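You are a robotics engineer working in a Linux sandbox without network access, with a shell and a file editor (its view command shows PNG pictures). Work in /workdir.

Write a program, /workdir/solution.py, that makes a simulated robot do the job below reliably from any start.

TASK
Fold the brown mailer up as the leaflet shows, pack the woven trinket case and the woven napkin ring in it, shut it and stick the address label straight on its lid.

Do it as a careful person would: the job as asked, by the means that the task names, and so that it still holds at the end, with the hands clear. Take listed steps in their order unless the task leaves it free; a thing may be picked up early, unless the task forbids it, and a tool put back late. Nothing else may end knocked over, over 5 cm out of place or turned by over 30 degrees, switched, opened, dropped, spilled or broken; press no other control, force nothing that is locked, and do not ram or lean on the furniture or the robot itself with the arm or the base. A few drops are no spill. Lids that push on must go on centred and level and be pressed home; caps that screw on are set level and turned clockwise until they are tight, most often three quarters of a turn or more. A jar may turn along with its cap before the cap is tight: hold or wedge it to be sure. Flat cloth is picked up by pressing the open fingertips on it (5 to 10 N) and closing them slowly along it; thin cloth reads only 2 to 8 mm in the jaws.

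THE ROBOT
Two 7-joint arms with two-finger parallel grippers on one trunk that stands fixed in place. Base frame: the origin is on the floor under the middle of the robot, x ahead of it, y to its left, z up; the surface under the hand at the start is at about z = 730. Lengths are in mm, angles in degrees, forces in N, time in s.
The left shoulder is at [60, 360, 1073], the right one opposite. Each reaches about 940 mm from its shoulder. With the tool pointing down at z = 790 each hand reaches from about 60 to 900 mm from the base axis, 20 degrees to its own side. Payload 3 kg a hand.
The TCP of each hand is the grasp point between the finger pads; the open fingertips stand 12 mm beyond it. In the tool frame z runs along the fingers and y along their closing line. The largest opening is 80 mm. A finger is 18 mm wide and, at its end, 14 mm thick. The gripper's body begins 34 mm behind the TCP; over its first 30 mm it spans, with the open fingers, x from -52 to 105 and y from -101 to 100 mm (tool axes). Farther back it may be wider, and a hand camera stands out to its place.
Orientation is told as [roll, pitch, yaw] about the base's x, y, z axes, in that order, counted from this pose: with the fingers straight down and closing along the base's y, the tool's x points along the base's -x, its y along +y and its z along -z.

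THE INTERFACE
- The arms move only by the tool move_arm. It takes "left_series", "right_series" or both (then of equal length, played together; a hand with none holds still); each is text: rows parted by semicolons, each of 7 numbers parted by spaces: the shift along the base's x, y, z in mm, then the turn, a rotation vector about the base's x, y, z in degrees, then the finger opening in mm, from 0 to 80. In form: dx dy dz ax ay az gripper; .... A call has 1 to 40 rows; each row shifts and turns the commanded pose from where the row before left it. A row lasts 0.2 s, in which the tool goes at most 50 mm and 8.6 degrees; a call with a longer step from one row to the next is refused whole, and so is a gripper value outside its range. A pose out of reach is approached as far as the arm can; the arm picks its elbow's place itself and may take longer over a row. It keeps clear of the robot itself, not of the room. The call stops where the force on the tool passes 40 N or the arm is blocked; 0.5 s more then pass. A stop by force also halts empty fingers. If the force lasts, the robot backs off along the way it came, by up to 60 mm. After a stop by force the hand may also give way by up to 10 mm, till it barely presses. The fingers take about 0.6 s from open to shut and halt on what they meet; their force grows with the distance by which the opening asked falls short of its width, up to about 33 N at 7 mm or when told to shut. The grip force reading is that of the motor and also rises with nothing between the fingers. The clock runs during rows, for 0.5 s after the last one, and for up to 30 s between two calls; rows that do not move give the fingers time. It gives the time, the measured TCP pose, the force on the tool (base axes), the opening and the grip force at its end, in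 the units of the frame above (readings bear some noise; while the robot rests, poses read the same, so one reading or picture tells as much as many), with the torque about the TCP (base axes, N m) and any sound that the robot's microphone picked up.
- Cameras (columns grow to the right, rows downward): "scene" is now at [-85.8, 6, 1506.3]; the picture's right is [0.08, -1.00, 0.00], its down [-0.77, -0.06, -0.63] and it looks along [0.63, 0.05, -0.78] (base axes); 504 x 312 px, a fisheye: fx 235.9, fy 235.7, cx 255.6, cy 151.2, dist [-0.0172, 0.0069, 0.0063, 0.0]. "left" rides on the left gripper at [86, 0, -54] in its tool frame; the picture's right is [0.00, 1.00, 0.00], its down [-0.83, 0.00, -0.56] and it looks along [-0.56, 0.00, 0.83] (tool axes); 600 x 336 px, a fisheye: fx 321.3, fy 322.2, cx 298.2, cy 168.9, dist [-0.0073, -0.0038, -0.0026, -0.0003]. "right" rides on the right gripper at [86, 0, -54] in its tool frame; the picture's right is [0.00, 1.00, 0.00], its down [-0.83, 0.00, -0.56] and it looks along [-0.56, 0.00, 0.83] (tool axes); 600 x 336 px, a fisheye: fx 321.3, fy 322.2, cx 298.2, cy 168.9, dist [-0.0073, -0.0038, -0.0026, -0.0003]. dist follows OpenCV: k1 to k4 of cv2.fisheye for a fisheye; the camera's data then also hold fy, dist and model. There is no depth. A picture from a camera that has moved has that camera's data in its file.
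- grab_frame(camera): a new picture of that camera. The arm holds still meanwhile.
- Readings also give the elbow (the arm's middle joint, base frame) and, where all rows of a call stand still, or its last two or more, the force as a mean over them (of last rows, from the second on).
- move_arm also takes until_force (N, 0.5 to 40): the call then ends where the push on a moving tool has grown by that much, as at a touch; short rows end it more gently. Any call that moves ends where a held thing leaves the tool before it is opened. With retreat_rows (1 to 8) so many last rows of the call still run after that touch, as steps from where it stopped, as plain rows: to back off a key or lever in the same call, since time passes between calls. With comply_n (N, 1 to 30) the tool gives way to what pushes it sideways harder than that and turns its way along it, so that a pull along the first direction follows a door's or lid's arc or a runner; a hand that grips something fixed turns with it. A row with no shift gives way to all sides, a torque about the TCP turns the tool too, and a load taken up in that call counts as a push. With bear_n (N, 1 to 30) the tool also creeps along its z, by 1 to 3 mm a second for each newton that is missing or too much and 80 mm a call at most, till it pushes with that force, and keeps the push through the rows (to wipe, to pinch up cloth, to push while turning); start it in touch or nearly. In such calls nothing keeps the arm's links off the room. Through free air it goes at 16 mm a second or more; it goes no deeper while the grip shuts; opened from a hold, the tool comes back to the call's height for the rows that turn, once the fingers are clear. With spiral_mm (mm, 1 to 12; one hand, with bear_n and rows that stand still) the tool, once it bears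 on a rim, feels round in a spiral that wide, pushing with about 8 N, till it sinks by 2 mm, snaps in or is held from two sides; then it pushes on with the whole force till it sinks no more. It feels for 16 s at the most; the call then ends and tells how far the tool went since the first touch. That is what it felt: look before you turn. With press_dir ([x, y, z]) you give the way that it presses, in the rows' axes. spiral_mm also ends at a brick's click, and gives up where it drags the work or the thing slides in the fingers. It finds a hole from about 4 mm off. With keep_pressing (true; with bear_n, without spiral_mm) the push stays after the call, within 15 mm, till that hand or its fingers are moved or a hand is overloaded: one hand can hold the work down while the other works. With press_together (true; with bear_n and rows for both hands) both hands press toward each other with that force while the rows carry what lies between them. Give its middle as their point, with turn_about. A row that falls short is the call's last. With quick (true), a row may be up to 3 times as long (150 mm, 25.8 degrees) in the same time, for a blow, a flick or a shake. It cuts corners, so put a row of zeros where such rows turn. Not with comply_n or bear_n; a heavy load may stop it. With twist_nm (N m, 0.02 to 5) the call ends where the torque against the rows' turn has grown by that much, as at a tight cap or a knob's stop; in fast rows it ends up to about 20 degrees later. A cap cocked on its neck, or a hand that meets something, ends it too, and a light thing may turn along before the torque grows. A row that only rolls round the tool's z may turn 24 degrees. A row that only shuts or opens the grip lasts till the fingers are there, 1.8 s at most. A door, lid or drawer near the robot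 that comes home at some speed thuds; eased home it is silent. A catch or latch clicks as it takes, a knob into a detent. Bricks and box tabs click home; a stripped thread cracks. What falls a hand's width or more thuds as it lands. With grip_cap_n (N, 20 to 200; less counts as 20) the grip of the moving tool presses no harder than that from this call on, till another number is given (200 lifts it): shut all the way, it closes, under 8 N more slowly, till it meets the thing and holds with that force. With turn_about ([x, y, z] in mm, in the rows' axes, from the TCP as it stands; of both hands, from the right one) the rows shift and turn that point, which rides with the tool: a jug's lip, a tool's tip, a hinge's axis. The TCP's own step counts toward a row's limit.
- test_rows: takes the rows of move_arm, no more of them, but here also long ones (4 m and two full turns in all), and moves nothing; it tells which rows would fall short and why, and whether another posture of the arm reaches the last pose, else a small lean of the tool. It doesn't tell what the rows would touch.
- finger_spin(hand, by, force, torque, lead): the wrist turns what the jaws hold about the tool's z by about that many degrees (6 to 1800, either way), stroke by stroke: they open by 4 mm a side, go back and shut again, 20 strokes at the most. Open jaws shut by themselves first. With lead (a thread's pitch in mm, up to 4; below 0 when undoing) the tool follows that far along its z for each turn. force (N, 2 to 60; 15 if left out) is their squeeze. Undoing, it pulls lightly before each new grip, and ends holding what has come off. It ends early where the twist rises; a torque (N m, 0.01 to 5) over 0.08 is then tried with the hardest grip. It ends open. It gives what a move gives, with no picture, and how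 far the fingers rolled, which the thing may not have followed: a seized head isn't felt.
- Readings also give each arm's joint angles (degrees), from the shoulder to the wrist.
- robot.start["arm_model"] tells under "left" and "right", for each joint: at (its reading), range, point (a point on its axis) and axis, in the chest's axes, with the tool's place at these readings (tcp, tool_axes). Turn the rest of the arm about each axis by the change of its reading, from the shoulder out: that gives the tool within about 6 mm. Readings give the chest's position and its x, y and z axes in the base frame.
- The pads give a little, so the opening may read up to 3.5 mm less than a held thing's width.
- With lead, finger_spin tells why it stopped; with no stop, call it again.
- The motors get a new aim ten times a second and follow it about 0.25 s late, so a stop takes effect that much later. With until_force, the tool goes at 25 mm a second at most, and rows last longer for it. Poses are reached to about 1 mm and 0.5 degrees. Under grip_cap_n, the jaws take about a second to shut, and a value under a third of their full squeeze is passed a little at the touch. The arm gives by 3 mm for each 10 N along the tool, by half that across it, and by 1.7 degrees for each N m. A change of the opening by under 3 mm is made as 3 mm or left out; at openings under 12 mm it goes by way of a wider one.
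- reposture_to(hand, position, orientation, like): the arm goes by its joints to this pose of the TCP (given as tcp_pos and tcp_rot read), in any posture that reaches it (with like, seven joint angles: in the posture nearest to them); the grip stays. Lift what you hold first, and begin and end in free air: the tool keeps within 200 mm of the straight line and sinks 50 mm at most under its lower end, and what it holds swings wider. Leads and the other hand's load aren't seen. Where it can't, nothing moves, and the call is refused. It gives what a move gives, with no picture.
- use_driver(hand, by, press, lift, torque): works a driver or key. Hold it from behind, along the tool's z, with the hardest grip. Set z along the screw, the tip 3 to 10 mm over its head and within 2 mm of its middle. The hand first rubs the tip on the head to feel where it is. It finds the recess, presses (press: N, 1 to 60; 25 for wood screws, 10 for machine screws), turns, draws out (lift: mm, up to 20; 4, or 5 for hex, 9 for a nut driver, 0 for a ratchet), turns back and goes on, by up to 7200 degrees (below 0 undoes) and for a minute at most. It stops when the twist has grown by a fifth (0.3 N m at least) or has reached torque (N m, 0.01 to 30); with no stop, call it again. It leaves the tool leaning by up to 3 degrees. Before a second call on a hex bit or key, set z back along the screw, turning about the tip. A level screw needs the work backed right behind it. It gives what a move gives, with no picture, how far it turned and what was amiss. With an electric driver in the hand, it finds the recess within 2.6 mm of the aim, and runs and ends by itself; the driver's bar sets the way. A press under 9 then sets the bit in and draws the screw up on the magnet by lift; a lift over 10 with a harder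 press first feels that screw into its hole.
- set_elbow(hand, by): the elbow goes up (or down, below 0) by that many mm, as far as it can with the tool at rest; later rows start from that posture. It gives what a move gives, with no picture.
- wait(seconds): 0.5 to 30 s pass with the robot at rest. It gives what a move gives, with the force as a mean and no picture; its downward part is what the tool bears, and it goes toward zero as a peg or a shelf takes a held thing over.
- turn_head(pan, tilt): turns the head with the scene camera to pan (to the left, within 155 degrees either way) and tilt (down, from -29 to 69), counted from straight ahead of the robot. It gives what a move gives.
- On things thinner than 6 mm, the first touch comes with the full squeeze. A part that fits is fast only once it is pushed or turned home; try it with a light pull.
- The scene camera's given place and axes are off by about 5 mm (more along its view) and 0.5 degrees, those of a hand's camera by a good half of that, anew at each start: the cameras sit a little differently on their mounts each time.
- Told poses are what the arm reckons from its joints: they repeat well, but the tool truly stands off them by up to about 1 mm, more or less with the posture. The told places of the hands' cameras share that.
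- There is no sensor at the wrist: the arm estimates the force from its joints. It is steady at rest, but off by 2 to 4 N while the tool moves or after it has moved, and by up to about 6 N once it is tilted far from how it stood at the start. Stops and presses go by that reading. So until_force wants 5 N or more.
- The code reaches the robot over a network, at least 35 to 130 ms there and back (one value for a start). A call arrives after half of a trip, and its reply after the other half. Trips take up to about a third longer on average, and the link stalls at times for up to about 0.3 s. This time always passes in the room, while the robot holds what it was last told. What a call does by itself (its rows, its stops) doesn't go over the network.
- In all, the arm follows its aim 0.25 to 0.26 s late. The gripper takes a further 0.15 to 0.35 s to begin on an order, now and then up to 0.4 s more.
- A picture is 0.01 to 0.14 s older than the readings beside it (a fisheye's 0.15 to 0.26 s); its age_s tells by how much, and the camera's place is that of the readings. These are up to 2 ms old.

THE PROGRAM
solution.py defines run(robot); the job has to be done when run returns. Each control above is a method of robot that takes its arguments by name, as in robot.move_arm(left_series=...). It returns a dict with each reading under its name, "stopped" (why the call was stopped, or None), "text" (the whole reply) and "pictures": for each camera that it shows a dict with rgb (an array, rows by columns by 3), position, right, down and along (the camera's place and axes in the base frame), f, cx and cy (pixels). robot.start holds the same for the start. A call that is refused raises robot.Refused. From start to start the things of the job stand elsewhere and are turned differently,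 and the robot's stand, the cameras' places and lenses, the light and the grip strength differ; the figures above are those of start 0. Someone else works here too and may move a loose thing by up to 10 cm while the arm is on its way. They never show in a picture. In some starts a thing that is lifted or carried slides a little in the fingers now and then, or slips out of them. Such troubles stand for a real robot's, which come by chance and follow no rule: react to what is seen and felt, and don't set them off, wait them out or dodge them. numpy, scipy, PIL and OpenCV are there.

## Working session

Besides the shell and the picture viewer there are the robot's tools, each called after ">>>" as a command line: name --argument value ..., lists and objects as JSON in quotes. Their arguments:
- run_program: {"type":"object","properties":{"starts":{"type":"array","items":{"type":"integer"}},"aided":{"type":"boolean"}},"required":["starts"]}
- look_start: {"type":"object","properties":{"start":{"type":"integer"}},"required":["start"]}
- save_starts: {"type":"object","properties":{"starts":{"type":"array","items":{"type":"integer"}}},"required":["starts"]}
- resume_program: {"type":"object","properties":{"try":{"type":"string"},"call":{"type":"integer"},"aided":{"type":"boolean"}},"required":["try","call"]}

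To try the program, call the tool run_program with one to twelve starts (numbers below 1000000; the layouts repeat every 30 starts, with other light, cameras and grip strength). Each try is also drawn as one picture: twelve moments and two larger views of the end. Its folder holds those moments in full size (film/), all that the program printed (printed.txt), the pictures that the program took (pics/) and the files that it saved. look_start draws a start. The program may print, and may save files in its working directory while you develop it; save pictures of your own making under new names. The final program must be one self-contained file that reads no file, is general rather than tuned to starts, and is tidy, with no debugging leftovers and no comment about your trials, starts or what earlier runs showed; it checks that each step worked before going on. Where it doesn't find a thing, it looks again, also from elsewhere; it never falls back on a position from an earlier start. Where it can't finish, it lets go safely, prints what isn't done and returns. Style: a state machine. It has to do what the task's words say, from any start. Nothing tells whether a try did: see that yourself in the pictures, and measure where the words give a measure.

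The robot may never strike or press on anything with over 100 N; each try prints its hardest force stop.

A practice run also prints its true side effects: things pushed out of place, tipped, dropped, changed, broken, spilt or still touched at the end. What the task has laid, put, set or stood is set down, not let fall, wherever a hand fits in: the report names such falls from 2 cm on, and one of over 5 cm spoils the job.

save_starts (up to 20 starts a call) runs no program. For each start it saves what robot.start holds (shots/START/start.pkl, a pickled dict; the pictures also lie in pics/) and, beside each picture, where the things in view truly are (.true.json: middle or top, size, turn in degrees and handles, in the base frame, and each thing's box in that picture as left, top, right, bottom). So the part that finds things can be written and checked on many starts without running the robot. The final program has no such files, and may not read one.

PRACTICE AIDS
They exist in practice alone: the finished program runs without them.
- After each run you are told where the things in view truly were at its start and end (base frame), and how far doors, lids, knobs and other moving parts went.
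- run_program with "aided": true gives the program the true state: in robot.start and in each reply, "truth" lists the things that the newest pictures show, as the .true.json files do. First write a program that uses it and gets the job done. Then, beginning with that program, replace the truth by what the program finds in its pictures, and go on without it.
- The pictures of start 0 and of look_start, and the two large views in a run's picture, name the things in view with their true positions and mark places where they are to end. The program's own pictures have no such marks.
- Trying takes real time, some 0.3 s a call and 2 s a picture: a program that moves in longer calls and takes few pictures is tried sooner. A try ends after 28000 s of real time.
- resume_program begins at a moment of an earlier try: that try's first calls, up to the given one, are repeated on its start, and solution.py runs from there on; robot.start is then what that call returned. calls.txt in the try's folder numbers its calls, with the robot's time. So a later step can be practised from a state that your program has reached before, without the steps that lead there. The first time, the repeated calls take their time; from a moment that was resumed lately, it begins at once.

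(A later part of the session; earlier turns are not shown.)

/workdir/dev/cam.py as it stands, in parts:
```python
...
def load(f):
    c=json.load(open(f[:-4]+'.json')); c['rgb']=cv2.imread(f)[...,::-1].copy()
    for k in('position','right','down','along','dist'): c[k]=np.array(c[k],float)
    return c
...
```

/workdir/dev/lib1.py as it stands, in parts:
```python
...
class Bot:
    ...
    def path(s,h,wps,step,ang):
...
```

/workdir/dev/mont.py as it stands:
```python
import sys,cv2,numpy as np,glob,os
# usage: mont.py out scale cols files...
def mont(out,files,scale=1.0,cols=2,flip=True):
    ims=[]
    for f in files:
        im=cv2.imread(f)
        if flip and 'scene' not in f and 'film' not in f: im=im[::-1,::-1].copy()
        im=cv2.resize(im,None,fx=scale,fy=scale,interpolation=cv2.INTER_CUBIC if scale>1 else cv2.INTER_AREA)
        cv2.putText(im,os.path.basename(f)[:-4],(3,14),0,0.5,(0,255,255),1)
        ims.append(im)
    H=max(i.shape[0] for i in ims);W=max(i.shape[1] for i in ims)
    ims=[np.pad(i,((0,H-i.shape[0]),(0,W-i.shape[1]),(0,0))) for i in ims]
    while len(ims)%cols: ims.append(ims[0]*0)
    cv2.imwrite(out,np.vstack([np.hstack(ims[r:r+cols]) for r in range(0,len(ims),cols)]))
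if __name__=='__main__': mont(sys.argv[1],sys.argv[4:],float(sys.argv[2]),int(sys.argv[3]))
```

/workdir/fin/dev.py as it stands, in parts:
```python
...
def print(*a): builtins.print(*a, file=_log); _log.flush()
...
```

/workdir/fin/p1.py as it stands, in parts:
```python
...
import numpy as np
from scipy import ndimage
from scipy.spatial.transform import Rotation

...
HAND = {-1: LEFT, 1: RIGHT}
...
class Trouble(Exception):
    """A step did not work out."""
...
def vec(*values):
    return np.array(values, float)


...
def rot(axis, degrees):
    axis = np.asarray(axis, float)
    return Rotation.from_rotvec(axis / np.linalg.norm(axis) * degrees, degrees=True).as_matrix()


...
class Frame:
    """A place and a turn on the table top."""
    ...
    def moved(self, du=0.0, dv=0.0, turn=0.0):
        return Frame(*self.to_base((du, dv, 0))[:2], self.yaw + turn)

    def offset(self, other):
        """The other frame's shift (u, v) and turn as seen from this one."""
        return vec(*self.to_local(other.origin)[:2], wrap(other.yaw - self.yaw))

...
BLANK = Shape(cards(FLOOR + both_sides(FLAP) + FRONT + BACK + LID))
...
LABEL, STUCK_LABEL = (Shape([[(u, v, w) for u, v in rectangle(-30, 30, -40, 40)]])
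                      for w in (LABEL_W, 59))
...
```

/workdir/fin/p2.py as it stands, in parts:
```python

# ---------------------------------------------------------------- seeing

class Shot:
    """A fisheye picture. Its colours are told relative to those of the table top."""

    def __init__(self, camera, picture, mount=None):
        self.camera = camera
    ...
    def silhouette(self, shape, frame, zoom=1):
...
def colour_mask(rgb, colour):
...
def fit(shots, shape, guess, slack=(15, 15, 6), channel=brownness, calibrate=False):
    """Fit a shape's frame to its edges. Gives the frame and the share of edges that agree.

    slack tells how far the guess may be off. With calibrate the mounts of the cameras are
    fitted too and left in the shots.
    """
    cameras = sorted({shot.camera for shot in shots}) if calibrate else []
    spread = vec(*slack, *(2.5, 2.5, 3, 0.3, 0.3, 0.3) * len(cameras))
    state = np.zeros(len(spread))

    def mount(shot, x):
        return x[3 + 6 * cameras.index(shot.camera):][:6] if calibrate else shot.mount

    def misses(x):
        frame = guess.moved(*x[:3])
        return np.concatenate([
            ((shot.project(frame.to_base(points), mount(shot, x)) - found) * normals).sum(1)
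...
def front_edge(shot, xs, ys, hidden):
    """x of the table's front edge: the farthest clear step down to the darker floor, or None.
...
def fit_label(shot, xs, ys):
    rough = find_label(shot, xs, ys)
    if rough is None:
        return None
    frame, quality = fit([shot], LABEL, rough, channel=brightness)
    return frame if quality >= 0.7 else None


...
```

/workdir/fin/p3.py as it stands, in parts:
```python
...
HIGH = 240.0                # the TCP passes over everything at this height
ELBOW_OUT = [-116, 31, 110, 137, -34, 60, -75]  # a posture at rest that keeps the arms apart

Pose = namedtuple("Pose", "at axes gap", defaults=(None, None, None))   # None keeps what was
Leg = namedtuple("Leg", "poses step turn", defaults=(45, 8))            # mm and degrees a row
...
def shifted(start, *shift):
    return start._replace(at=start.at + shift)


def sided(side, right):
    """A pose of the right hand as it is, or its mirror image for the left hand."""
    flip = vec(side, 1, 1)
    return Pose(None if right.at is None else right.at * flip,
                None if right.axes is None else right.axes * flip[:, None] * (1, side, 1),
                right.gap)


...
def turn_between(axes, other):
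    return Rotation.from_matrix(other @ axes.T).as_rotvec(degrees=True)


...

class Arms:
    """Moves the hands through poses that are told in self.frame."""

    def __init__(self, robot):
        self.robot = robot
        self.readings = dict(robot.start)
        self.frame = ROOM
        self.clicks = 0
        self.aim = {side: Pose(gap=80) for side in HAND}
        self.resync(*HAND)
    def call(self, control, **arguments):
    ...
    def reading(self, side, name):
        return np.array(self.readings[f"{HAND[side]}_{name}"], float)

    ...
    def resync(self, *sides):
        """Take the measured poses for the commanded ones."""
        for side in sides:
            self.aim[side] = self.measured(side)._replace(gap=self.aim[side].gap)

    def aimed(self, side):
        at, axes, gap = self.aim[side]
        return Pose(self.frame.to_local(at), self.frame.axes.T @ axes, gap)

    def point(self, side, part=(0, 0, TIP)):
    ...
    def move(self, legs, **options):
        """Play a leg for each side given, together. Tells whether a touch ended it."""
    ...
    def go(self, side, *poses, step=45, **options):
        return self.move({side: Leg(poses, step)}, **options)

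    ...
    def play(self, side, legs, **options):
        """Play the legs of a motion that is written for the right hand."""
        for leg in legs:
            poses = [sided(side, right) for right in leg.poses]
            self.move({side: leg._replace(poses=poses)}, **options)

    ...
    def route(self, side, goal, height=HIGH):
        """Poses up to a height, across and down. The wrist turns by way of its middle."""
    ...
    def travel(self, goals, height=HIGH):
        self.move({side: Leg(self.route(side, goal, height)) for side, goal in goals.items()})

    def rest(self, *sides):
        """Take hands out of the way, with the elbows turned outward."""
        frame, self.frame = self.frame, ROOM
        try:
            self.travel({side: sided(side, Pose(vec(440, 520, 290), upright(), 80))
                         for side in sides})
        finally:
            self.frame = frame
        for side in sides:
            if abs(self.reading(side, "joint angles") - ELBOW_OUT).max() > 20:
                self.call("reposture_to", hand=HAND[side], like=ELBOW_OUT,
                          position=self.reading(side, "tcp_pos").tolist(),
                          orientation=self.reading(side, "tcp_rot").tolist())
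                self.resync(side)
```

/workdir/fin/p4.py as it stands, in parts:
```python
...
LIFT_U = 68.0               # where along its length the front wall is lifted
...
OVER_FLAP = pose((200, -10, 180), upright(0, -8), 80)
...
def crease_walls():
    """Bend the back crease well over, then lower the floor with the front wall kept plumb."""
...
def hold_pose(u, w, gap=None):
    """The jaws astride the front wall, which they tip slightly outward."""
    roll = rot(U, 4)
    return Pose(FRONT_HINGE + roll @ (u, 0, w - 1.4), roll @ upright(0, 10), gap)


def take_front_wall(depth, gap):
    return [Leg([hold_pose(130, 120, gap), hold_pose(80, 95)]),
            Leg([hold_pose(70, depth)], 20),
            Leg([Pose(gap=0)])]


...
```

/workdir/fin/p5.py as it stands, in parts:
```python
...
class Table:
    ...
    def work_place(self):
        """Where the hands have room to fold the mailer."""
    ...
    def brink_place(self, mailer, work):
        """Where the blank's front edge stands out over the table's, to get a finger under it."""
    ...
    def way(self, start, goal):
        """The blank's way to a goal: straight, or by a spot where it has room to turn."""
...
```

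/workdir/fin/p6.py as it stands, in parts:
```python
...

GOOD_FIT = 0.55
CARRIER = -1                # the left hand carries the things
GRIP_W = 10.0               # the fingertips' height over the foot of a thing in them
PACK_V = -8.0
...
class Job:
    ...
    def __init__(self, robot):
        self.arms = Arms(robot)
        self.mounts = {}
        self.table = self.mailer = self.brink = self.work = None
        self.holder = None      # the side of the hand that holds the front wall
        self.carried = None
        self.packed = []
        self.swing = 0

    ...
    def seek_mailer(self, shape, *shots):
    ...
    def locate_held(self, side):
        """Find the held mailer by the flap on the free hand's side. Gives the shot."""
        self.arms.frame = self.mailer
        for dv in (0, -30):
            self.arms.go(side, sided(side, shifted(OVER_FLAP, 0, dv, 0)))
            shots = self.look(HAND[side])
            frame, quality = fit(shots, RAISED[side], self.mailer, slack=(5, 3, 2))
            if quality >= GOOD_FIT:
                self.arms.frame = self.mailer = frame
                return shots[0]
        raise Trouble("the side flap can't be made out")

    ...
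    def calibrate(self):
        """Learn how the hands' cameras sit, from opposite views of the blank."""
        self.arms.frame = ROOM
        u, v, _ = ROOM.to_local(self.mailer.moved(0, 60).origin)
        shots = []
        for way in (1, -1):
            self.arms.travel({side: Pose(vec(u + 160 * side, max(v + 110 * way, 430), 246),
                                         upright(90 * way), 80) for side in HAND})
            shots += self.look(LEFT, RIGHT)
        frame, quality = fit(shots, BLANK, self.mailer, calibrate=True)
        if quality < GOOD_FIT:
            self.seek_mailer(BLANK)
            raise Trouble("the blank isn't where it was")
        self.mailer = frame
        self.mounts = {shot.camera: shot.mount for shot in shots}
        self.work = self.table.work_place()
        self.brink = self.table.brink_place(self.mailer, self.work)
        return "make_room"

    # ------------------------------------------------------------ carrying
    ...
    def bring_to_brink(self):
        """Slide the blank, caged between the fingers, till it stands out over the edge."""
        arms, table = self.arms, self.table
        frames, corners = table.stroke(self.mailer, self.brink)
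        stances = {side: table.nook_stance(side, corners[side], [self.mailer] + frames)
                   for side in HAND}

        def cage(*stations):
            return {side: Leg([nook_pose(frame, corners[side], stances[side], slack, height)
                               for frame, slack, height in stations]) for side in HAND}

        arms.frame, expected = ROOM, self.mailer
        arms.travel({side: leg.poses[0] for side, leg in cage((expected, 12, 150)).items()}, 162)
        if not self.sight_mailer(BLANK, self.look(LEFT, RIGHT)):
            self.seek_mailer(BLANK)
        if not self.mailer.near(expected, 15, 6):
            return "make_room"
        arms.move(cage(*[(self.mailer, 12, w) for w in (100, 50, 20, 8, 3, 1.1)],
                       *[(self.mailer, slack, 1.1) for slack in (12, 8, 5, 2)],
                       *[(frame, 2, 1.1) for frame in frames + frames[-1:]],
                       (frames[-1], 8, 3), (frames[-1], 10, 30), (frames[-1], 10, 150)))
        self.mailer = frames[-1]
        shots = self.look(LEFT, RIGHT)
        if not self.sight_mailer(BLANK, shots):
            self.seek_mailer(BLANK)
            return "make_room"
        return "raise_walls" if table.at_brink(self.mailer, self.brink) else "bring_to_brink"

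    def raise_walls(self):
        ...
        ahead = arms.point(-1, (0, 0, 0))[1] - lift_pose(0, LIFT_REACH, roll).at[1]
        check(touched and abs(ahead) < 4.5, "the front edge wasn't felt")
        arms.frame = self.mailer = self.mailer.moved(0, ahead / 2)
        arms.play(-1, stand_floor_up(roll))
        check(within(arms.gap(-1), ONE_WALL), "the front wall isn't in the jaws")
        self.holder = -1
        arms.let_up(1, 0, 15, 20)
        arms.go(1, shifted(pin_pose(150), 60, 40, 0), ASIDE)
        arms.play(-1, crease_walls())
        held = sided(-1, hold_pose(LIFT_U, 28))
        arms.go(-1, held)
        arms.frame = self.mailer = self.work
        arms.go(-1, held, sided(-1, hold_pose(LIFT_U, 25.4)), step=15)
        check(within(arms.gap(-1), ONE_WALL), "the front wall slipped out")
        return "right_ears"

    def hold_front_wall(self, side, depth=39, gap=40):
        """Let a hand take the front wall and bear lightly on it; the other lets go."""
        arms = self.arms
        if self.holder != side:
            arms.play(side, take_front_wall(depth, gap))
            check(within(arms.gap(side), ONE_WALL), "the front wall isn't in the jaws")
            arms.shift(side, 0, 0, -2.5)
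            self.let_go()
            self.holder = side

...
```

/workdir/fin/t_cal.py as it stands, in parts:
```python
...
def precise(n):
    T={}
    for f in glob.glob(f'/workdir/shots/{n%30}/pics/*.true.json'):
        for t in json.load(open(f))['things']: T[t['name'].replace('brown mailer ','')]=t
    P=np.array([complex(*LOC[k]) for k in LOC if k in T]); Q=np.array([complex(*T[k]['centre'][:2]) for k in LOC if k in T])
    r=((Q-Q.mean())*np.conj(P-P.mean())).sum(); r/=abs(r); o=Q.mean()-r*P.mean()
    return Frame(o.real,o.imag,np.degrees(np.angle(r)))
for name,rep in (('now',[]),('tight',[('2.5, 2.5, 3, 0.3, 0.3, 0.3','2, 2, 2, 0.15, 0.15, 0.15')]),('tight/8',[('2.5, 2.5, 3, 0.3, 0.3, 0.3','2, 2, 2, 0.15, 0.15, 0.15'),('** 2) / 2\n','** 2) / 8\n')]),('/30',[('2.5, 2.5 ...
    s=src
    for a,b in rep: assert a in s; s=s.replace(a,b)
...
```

```bash
cd /workdir/fin; cat t_scene.py t_plan.py; ls ../runs/062_start4 ../runs/062_start4/pics | head -80; sed -n 1,12p ../runs/062_start4/calls.txt | cut -c1-200
```

```text
import sys,json,glob,pickle,time
exec(open('/workdir/fin/p1.py').read()+open('/workdir/fin/p2.py').read())
sys.path.insert(0,'/workdir/dev')
from cam import load
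np.set_printoptions(precision=0,suppress=True,linewidth=200)
def truth(n):
    T={}
    for f in glob.glob(f'/workdir/shots/{n}/pics/*.true.json'):
        for t in json.load(open(f))['things']: T[t['name']]=t
    return T
FR=lambda t:Frame(*t['centre'][:2],t['yaw'])
if __name__=='__main__':
  out={}
  for n in range(30):
    T=truth(n); t0=time.time(); s=Shot('scene',load(f'/workdir/shots/{n}/pics/000_scene.png'))
    e=front_edge(s,np.arange(195,560,2.),np.arange(-380,380,4.)); st=0
    xs,ys=np.arange(e-10,e+520,2.),np.arange(-600,600,2.)
    m=search(s,BLANK,[Frame(e+220,0,a).moved(0,-50) for a in range(0,360,20)]); m2,q=fit([s],BLANK,m)
    it=[find_thing(s,k,xs,ys) for k in(CASE,RING)]
    it=[None if p is None else p-T[k]['centre'][:2] for p,k in zip(it,('woven trinket case','woven napkin ring'))]
    l=find_label(s,xs[::2],ys[::2]); lf=find_leaflet(s,e,m2); le=left_end(s,e)
    print('%2d edge %d %.3f left %d'%(n,e,st,le),FR(T['brown mailer']).offset(m),FR(T['brown mailer']).offset(m2),'%.2f'%q,*it,'lab',l and FR(T['address label']).offset(l),'leaf',lf and vec(lf[0]-e,lf[1]),T.get('leaflet',{}).get('centre',''),'%.1fs'%(time.time()-t0))
    for cam in('left','right'):
        h=Shot(cam,load(f'/workdir/shots/{n}/pics/000_{cam}.png')); l2=find_label(h,xs[::2],ys[::2])
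        if l2: l3,q=fit([h],LABEL,l2,channel=brightness); print('        ',cam,'label',FR(T['address label']).offset(l2),np.array2string(FR(T['address label']).offset(l3),precision=1),'%.2f'%q,end='')
        it=[find_thing(h,k,xs,ys) for k in(CASE,RING)]; print('  ',*[None if p is None else p-T[k]['centre'][:2] for p,k in zip(it,('woven trinket case','woven napkin ring'))],end='')
    print()
    out[n]=(e,le,lf)
  pickle.dump(out,open('/workdir/fin/scene.pkl','wb'))
src=open('/workdir/fin/t_lay.py').read().split("if __name__=='__main__':")[0]
exec(src)
t0=time.time()
for k in(3,4,5): exec(open(f'/workdir/fin/p{k}.py').read())
print('import %.1f'%(time.time()-t0),len(FOLDING_ROOM),len(OUTLINE))
ims=[]
for n in range(30):
    t0=time.time(); T=truth(n); e,le,lf=S[n]; t=Table(e,le); t.leaflet=lf; t.label=FR(T['address label'])
    t.things={CASE:vec(*T['woven trinket case']['centre'][:2]),RING:vec(*T['woven napkin ring']['centre'][:2])}
    m=FR(T['brown mailer']); w=t.work_place(); b=t.brink_place(m,w)
    busy=np.vstack([passed([m]+t.way(m,b.moved(0,40))),passed(t.way(m,b)),passed([b]+glide(b,w),FLAPS),w.to_base(KEPT_BARE)])
    parks=[];hr=[]
    for th in t.in_the_way(busy):
        hr.append(round(t.hand_room(th,t.things[th],-90)))
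        t.things[th]=t.parking_place(th,busy); parks.append(t.things[th])
    out=[]; cur=m; t1=time.time()
    for k in range(4):
        if cur.near(b,6,3): break
        fr,c=t.stroke(cur,b); 
        cam={s:t.nook_stance(s,c[s],[cur]+fr) for s in c}; hp={s:ROOM.to_base(hand_points([nook_pose(f,c[s],cam[s],12,1) for f in [cur]+fr])) for s in c}
        out.append('%s%d c%d h%d/%d %s/%s'%('B' if c[1][1]==c[-1][1] else 'D',len(fr),t.clearance(passed(fr)),t.clearance(hp[-1]),t.clearance(hp[1]),cam[-1],cam[1])); cur=fr[-1]
    print('%2d work %d %d c%d brink %d %d'%(n,w.x,w.y,t.clearance(w.to_base(FOLDING_ROOM)),b.x,b.y),out,parks,hr,len(t.in_the_way(busy)),'%.1f %.1f'%(t1-t0,time.time()-t1))
    ims.append(draw(T,e,le,lf,str(n),w,parks))
sheet(ims)
../runs/062_start4:
calls.txt
film
film.png
log.txt
pics
printed.txt
solution.py
state_0.pkl
state_14.pkl
state_27.pkl
state_35.pkl
state_53.pkl
state_6.pkl

../runs/062_start4/pics:
000_left.json
000_left.png
000_right.json
000_right.png
000_scene.json
000_scene.png
008_scene.json
008_scene.png
012_left.json
012_left.png
013_right.json
013_right.png
017_left.json
017_left.png
018_right.json
018_right.png
022_left.json
022_left.png
038_left.json
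038_left.png
039_right.json
039_right.png
043_left.json
043_left.png
044_right.json
044_right.png
048_left.json
048_left.png
049_right.json
049_right.png
072_right.json
072_right.png
077_scene.json
077_scene.png
078_left.json
078_left.png
079_right.json
079_right.png
1 3.4 s move_arm
2 7.7 s reposture_to
3 12.3 s reposture_to
4 13.6 s turn_head
5 14.7 s wait
6 14.8 s grab_frame
7 18.9 s move_arm
8 19.9 s wait
9 20.1 s grab_frame
10 20.2 s grab_frame
11 26.0 s move_arm
12 27.1 s wait
```

```bash
cd /workdir/fin; ./L 062_start4 100 230
```

```text
20:34:31
#### 062_start4
== survey call 0 t0 cpu1 [  9  -2   4 131   0  51  14] [  6 -17   6 141   2  56  10]
1 t3 rest l[-440,520,278] g80.0 F[0,-1,1] r[440,520,277] g80.0 F[-1,-1,-1] | label[387,-434,805,-101,0] mailer[397,-54,731,-93,0] feeder[429,-442,767,-101,0] leaflet[770,-206,863,-91,0] ring[515,232,740,-118,0] case[322,227,741,58
2 t8 rest l[-440,520,278] g80.0 F[-2,-2,-2] J[[-114,33,109,136,-36,61,-73],[7,-11,-17,138,-4,52,-97]] | 
3 t12 rest r[440,520,277] g80.0 F[0,-1,-1] J[[-114,33,109,136,-36,61,-73],[-114,34,109,136,-36,62,-72]] | 
   fit 6 BLANK ['scene'] q0.97 [410.  -47.  -92.7] moved [-0.9 -2.7  0.3] err [-7.7 12.6  0.3]
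   thing 6 trinket case [336.  237.9] err [14.  10.9]
   thing 6 napkin ring [530.8 242.4] err [15.8 10.4]
   fit 6 LABEL ['scene'] q1.00 [ 398.3 -432.  -101.4] moved [ 1.  -4.7  0.6] err [-4.1 10.7 -0.4]
== calibrate call 6 t15 cpu1 [-114   33  109  136  -36   61  -73] [-114   34  109  136  -36   62  -72]
7 t19 calibrate l[-109,580,234] g80.0 F[-2,-3,0] r[210,580,234] g80.0 F[1,-1,0] | 
11 t26 calibrate l[-110,431,233] g80.0 F[-1,-2,-1] r[210,432,234] g80.0 F[-1,1,-1] | 
   fit 14 BLANK ['left', 'right', 'left', 'right'] q0.81 [397.7 -51.7 -92.9] moved [  5.2 -12.   -0.2] err [-2.4  0.6  0.1] [ 1.6  4.   2.6 -0.  -0.  -0. ] [-1.6  1.8 -0.2  0.1 -0.1  0.2]
== make_room call 14 t27 cpu2 [-91  16 125 144 -18  46  47] [-113   24  134  152  -23   49   40]
15 t32 pick l[-22,1,100] g22.1 F[-2,-2,1] | 
   thing 17 napkin ring [519.3 233.7] err [4.3 1.7]
18 t34 pick l[-22,1,32] g22.1 F[-5,-4,-1] | 
19 t36 feel_down l[-22,1,10] g22.1 F[-2,-2,2] | 
20 t37 pick l[-22,1,10] g5.4 F[-2,-3,2] | ring[521,233,741,-103,0]
21 t38 carry l[-22,1,40] g5.4 F[-1,-3,-2] | ring[520,233,771,-103,0]
22 t40 carry l[-22,1,40] g5.4 F[-1,-3,-1] | ring[641,300,771,-103,0]
23 t40 carry l[-22,1,24] g5.4 F[-3,-3,2] | ring[641,300,755,-103,0]
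24 t42 feel_down l[-22,1,9] g5.4 F[-1,-2,3] | ring[641,299,741,-103,0] !! touch
25 t44 set_down l[-22,1,9] g13.4 F[-1,-2,2] | 
26 t45 let_up l[-22,1,33] g13.4 F[-1,-2,-4] | 
27 t46 set_down l[-22,1,93] g13.4 F[-2,0,-1] | 
== bring_to_brink call 27 t46 cpu3 [-128  -40  131  118   45   43  -26] [-112   24  134  152  -24   49   40]
28 t50 bring_to_ l[-104,485,151] g0.0 F[-3,-3,0] r[215,470,150] g0.0 F[1,0,2] | 
   fit 31 BLANK ['left', 'right'] q0.70 [398.1 -52.5 -93.1] moved [ 0.8  0.4 -0.2] err [-1.6  1.  -0.1]
32 t57 bring_to_ l[-112,399,151] g0.0 F[-2,-3,-2] r[202,400,150] g0.0 F[0,-1,-1] | mailer[325,-47,732,-90,0]
   fit 35 BLANK ['left', 'right'] q0.74 [326.2 -45.9 -90.1] moved [ 0.9  3.7 -0.1] err [-1.1  1.2 -0.1]
== raise_walls call 35 t58 cpu3 [-45 -16  85 151  30  34 -76] [-91  22 109 158 -39  35 -38]
36 t62 raise_wal l[-69,-71,90] g80.0 F[-2,-3,1] r[37,95,97] g0.0 F[0,-2,2] | 
   fit 39 BLANK ['left', 'right'] q0.59 [326.8 -45.6 -89.9] moved [-0.3  0.6  0.2] err [-1.4  1.8  0.1]
40 t65 raise_wal l[-69,-75,0] g80.0 F[-2,-1,0] r[37,94,15] g0.0 F[2,1,1] | 
41 t66 raise_wal r[38,94,9] g0.0 F[2,-1,2] |  !! touch
42 t68 bear r[36,94,7] g0.0 F[6,0,17] | 
43 t70 raise_wal l[-68,-68,1] g80.0 F[-2,-2,1] |  !! touch
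44 t74 raise_wal l[-68,53,154] g80.0 F[-2,-5,-1] | mailer[364,-43,785,-92,72] back=68 front=5 lid=5
45 t75 raise_wal l[-68,51,131] g80.0 F[-4,-3,0] | 
46 t77 raise_wal l[-68,50,131] g2.6 F[-3,-3,0] | mailer[377,-43,785,-92,87] back=85 lid=2
47 t78 let_up r[35,108,21] g0.0 F[0,-3,1] | mailer[380,-43,785,-90,86]
48 t81 raise_wal r[260,19,189] g0.0 F[-1,-1,-2] | back=82
49 t84 raise_wal l[-68,156,83] g2.6 F[-2,-2,7] | mailer[421,-43,768,-90,143] back=138 front=1 lid=5
50 t91 raise_wal l[-68,156,83] g2.6 F[-2,-1,6] | 
51 t97 raise_wal l[-68,-52,27] g2.6 F[0,-2,4] | mailer[326,-43,732,-90,0] back=70 front=89 lid=0
52 t98 raise_wal l[-67,-52,24] g2.9 F[-5,-4,27] | front=86
53 t102 raise_wal l[-64,-53,23] g2.9 F[0,-11,27] | mailer[509,29,732,-90,0]
== right_ears call 53 t102 cpu3 [ -89  -42  130  136   87   34 -120] [-133   50  120  173  -39   46  -61]
54 t103 locate_he r[200,-11,180] g79.4 F[-1,0,2] | 
   fit 56 R1 ['right'] q0.67 [510.7  29.2 -90.4] moved [ 0.8  0.7 -0.4] err [-0.2  1.7 -0.4]
57 t107 fold_ears r[171,53,37] g36.2 F[0,-1,1] | 
58 t112 fold_ears r[68,7,33] g36.2 F[3,-3,-1] | back=73 RbackEar=116
59 t116 fold_ears r[163,21,33] g0.0 F[1,-1,0] J[[-88,-42,130,136,88,33,-121],[-102,-41,134,130,88,29,-55]] | RbackEar=60 !! right hand out of reach, approached as far as the arm can: row 14 (row 14: the arm would meet the other ar
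TROUBLE right_ears out of reach, approached as far as the arm can: row 14 (row 14: the arm would meet the other arm; short by 1.0 mm and 7.0
END t116 label[387,-434,805,-101,0] mailer[510,29,732,-90,0] back=73 front=86 RbackEar=60 feeder[429,-442,767,-101,0] leaflet[770,-206,863,-91,0] ring[641,299,740,-103,0] case[322,227,741,58,0]
```

```bash
cd /workdir/fin; cat > ed.py <<'EOF'
def sub(f,*pairs):
    s=open(f).read()
    for a,b in zip(pairs[::2],pairs[1::2]):
        assert s.count(a)==1,(f,s.count(a),a)
        s=s.replace(a,b)
    open(f,'w').write(s)
EOF
python3 - <<'EOF'
from ed import sub
sub('p1.py','from scipy import ndimage\n','from scipy import ndimage, optimize\n')
sub('p2.py',
'''    slack tells how far the guess may be off. With calibrate the mounts of the cameras are
    fitted too and left in the shots.
    """
    cameras = sorted({shot.camera for shot in shots}) if calibrate else []
    spread = vec(*slack, *(2.5, 2.5, 3, 0.3, 0.3, 0.3) * len(cameras))
''','''    slack tells how far the guess may be off. With calibrate the shots are of one camera,
    whose mount is fitted too and left in them.
    """
    spread = vec(*slack, *((2, 2, 2, 0.15, 0.15, 0.15) if calibrate else ()))
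''',
'x[3 + 6 * cameras.index(shot.camera):][:6] if calibrate','x[3:] if calibrate',
'** 2) / 2\n','** 2) / 8\n')
sub('p3.py',
'ELBOW_OUT = [-116, 31, 110, 137, -34, 60, -75]  # a posture at rest that keeps the arms apart\n',
'TWIST = 20.0                # of the upper arm; it keeps the elbows and wrists apart\n',
'''        self.move({side: Leg(self.route(side, goal, height)) for side, goal in goals.items()})
''','''        self.move({side: Leg(self.route(side, goal, height)) for side, goal in goals.items()})
        for side in goals:
            self.set_posture(side)

    def set_posture(self, side):
        """In free air, undo the twist that an arm gathers as it moves."""
        for _ in range(5):
            angles = self.reading(side, "joint angles")
            if abs(angles[2] - TWIST) < 15:
                break
            twist = np.clip(TWIST, angles[2] - 35, angles[2] + 35)
            like = twisted(self.robot.start["arm_model"][HAND[side]], angles, twist)
            with contextlib.suppress(Trouble):
                self.call("reposture_to", hand=HAND[side], like=like.tolist(),
                          position=self.reading(side, "tcp_pos").tolist(),
                          orientation=self.reading(side, "tcp_rot").tolist())
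            self.resync(side)
''',
'''        """Take hands out of the way, with the elbows turned outward."""''','''        """Take hands out of the way."""''',
'''        for side in sides:
            if abs(self.reading(side, "joint angles") - ELBOW_OUT).max() > 20:
                self.call("reposture_to", hand=HAND[side], like=ELBOW_OUT,
                          position=self.reading(side, "tcp_pos").tolist(),
                          orientation=self.reading(side, "tcp_rot").tolist())
                self.resync(side)
''','',
'''class Arms:
''','''def twisted(model, angles, twist):
    """Joint angles that leave the tool where it is, with the third joint at twist."""
    def tool(joints):
        at, axes = vec(*model["tcp"]), np.transpose(model["tool_axes"])
        for i in reversed(range(7)):
            turn = rot(model["axis"][i], joints[i] - model["at"][i])
            at, axes = turn @ (at - model["point"][i]) + model["point"][i], turn @ axes
        return at, axes

    def miss(joints):
        at, axes = tool(joints)
        return [*(at - goal_at), *5 * turn_between(axes, goal_axes), joints[2] - twist]

    goal_at, goal_axes = tool(angles)
    return optimize.least_squares(miss, angles).x


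class Arms:
''')
sub('p6.py',
'''        frame, quality = fit(shots, BLANK, self.mailer, calibrate=True)
        if quality < GOOD_FIT:
            self.seek_mailer(BLANK)
            raise Trouble("the blank isn't where it was")
        self.mailer = frame
        self.mounts = {shot.camera: shot.mount for shot in shots}
''','''        fits = [fit(pair, BLANK, self.mailer, calibrate=True) for pair in (shots[::2], shots[1::2])]
        if min(quality for _, quality in fits) < GOOD_FIT:
            self.seek_mailer(BLANK)
            raise Trouble("the blank isn't where it was")
        self.mailer = fits[0][0]
        self.mounts = {shot.camera: shot.mount for shot in shots}
''',
'        self.packed = []\n','',
'(100, 50, 20, 8, 3, 1.1)','(100, 50, 20, 8, 3, 0.6)','(self.mailer, slack, 1.1)','(self.mailer, slack, 0.6)','(frame, 2, 1.1)','(frame, 2, 0.6)',
'''        arms.play(-1, crease_walls())
        held = sided(-1, hold_pose(LIFT_U, 28))
''','''        if self.mailer.x > FAR:
            standing = arms.aimed(-1)
            arms.frame = self.mailer = self.mailer.moved(0, max(FAR - self.mailer.x, -70))
            arms.go(-1, standing, step=15)
        arms.play(-1, crease_walls())
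        held = sided(-1, hold_pose(LIFT_U, 42.5))
''','hold_pose(LIFT_U, 25.4)','hold_pose(LIFT_U, 39)',
'''GOOD_FIT = 0.55
''','''GOOD_FIT = 0.55
FAR = 480.0                 # beyond this x the floor can't be swung over backward
''',
'''        if self.holder != side:
            arms.play(side, take_front_wall(depth, gap))
''','''        if self.holder != side:
            arms.go(side, sided(side, hold_pose(150, 160, gap)))
            arms.set_posture(side)
            arms.play(side, take_front_wall(depth, gap))
''',
'''            self.arms.go(side, sided(side, shifted(OVER_FLAP, 0, dv, 0)))
''','''            self.arms.go(side, sided(side, shifted(OVER_FLAP, 0, dv, 0)))
            self.arms.set_posture(side)
''')
EOF
cat > t_edge.py <<'EOF'
import sys,json,glob,os,pickle
exec(open('/workdir/fin/p1.py').read()+open('/workdir/fin/p2.py').read())
sys.path.insert(0,'/workdir/dev')
from cam import load
exec(open('t_cal.py').read().split('from cam import load')[1].split('for name,rep')[0])
S=pickle.load(open('scene.pkl','rb')); np.set_printoptions(precision=1,suppress=True,linewidth=200)
for d in sys.argv[1:]:
    n=int(d.split('start')[1]); t=precise(n); e=S[n%30][0]
    T={}
    for f in glob.glob(f'/workdir/shots/{n%30}/pics/*.true.json'):
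        for x in json.load(open(f))['things']: T[x['name']]=x
    L=Frame(*T['address label']['centre'][:2],T['address label']['yaw'])
    fs=sorted(f for f in glob.glob(d+'/pics/*.png') if 'scene' not in f and not os.path.basename(f).startswith('000'))
    sh=[Shot(f.split('_')[-1][:-4],load(f)) for f in fs]
    for i in(0,1): fit(sh[:4][i::2],BLANK,t.moved(3,4,0.5),calibrate=True)
    M={s.camera:s.mount for s in sh[:4]}
    out=[]
    for f,s in zip(fs,sh):
        s.mount=M[s.camera]
        out.append('%s:%s'%(os.path.basename(f)[:5],front_edge(s,np.arange(e-40,e+40,1.),np.arange(-380,380,4.),colour_mask(s.rgb,'brown'))))
    print(n,e,*out)
    print('   label',*['%.2f %s'%(q,L.offset(fr)) for fr,q in [fit([s],LABEL,L.moved(-4,10,0.4),channel=brightness) for s in sh[1:4:2]]])
EOF
python3 t_edge.py ../runs/062_start*
```

```text
0 337.0 012_l:None 013_r:333.0 017_l:None 018_r:331.0 022_l:None 038_l:None 054_l:329.0 055_r:None 059_l:None 060_r:332.0 063_l:329.0 064_r:333.0 068_l:330.0 069_r:333.0 073_l:305.0 074_r:335.0 094_l:364.0 095_r:332.0
   label 0.00 [-4.  10.   0.4] 1.00 [ 0.  -0.1  0.1]
13 337.0 012_l:None 013_r:None 017_l:None 018_r:None 022_l:332.0 038_l:None 039_r:None 044_l:None 045_r:330.0 049_l:336.0 050_r:None 054_l:333.0 055_r:None 059_l:311.0 060_r:333.0 080_l:None 081_r:330.0
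   label 0.96 [ 0.6 -0.1  0.3] 1.00 [ 0.7 -0.3  0.2]
24 467.0 012_l:483.0 013_r:482.0 017_l:478.0 018_r:480.0 022_l:None 038_l:None 054_l:479.0 055_r:480.0 059_l:480.0 060_r:482.0 064_l:None 065_r:484.0 080_l:None 081_r:483.0
   label 0.96 [ 0.1  1.3 -0.1] 0.77 [ 0.6  1.4 -0.2]
4 243.0 012_l:231.0 013_r:232.0 017_l:None 018_r:None 022_l:None 038_l:235.0 039_r:231.0 043_l:209.0 044_r:209.0 048_l:None 049_r:231.0 072_r:None 078_l:234.0 079_r:None
   label 0.70 [ 0.6 -1.1 -0. ] 1.00 [-0.4 -0.4 -0.1]
```

```bash
cd /workdir/fin; sed -i 's/np.arange(e-40,e+40,1.)/np.arange(e-40,e+40,2.)/' t_edge.py; python3 t_edge.py ../runs/062_start* | grep -v label | cut -c1-100; cd ..; python3 dev/mont.py pics/a.png 0.8 2 runs/062_start13/pics/01[2378]*.png
```

```text
0 337.0 012_l:None 013_r:333.0 017_l:None 018_r:331.0 022_l:None 038_l:None 054_l:329.0 055_r:None 0
13 337.0 012_l:333.0 013_r:None 017_l:None 018_r:None 022_l:333.0 038_l:None 039_r:None 044_l:None 0
24 467.0 012_l:483.0 013_r:483.0 017_l:477.0 018_r:477.0 022_l:None 038_l:None 054_l:479.0 055_r:Non
4 243.0 012_l:231.0 013_r:231.0 017_l:None 018_r:None 022_l:None 038_l:235.0 039_r:231.0 043_l:209.0
```

View /workdir/pics/a.png

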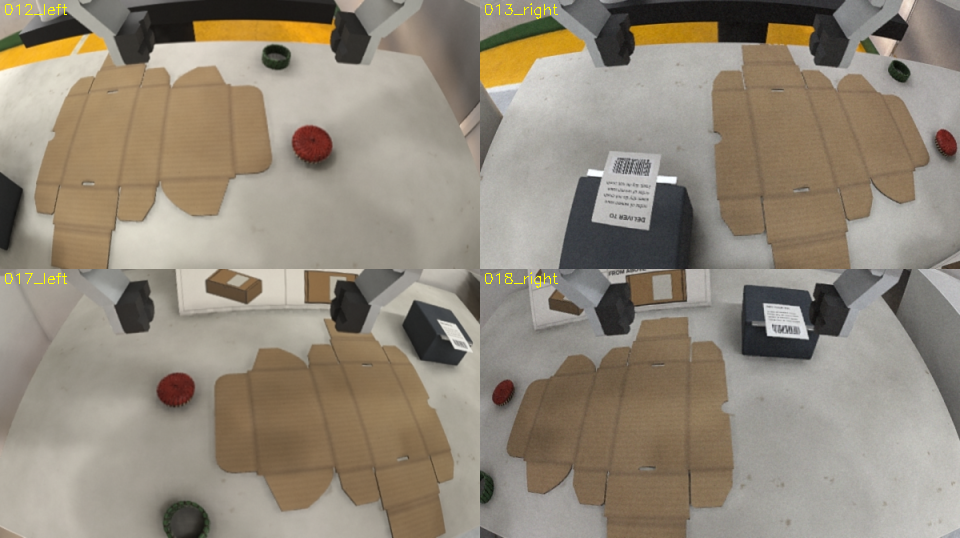

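```bash
cd /workdir/fin; sed -i "s/colour_mask(s.rgb,'brown')/s.silhouette(BLANK,t)/" t_edge.py; python3 t_edge.py ../runs/062_start* | grep -v label | cut -c1-80
python3 - <<'EOF'
from ed import sub
sub('p6.py',
'''        self.work = self.table.work_place()
        self.brink = self.table.brink_place(self.mailer, self.work)
        return "make_room"
''','''        self.refine_table(shots)
        self.work = self.table.work_place()
        self.brink = self.table.brink_place(self.mailer, self.work)
        return "make_room"

    def refine_table(self, shots):
        """The hands' cameras see the edge and the label more truly than the head does."""
        table = self.table
        edges = [front_edge(shot, np.arange(-34, 35, 2.0) + table.edge, np.arange(-380, 380, 4.0),
                            shot.silhouette(BLANK, self.mailer)) for shot in shots]
        edges = [edge for edge in edges if edge is not None]
        if edges:
            table.edge = float(np.median(edges))
        label, quality = max((fit([shot], LABEL, table.label, channel=brightness)
                              for shot in shots), key=lambda found: found[1])
        if quality >= GOOD_LABEL:
            table.label = label
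''','GOOD_FIT = 0.55\n','')
sub('p2.py','quality >= 0.7','quality >= GOOD_LABEL','''- seeing

''','''- seeing

GOOD_FIT, GOOD_LABEL = 0.55, 0.7    # the share of a shape's edges that must be seen


''')
EOF
./mk "" 1
```

```text
0 337.0 012_l:329.0 013_r:333.0 017_l:None 018_r:331.0 022_l:None 038_l:None 054
13 337.0 012_l:333.0 013_r:331.0 017_l:None 018_r:None 022_l:333.0 038_l:None 03
24 467.0 012_l:481.0 013_r:483.0 017_l:477.0 018_r:477.0 022_l:None 038_l:None 0
4 243.0 012_l:231.0 013_r:231.0 017_l:None 018_r:None 022_l:None 038_l:233.0 039
```

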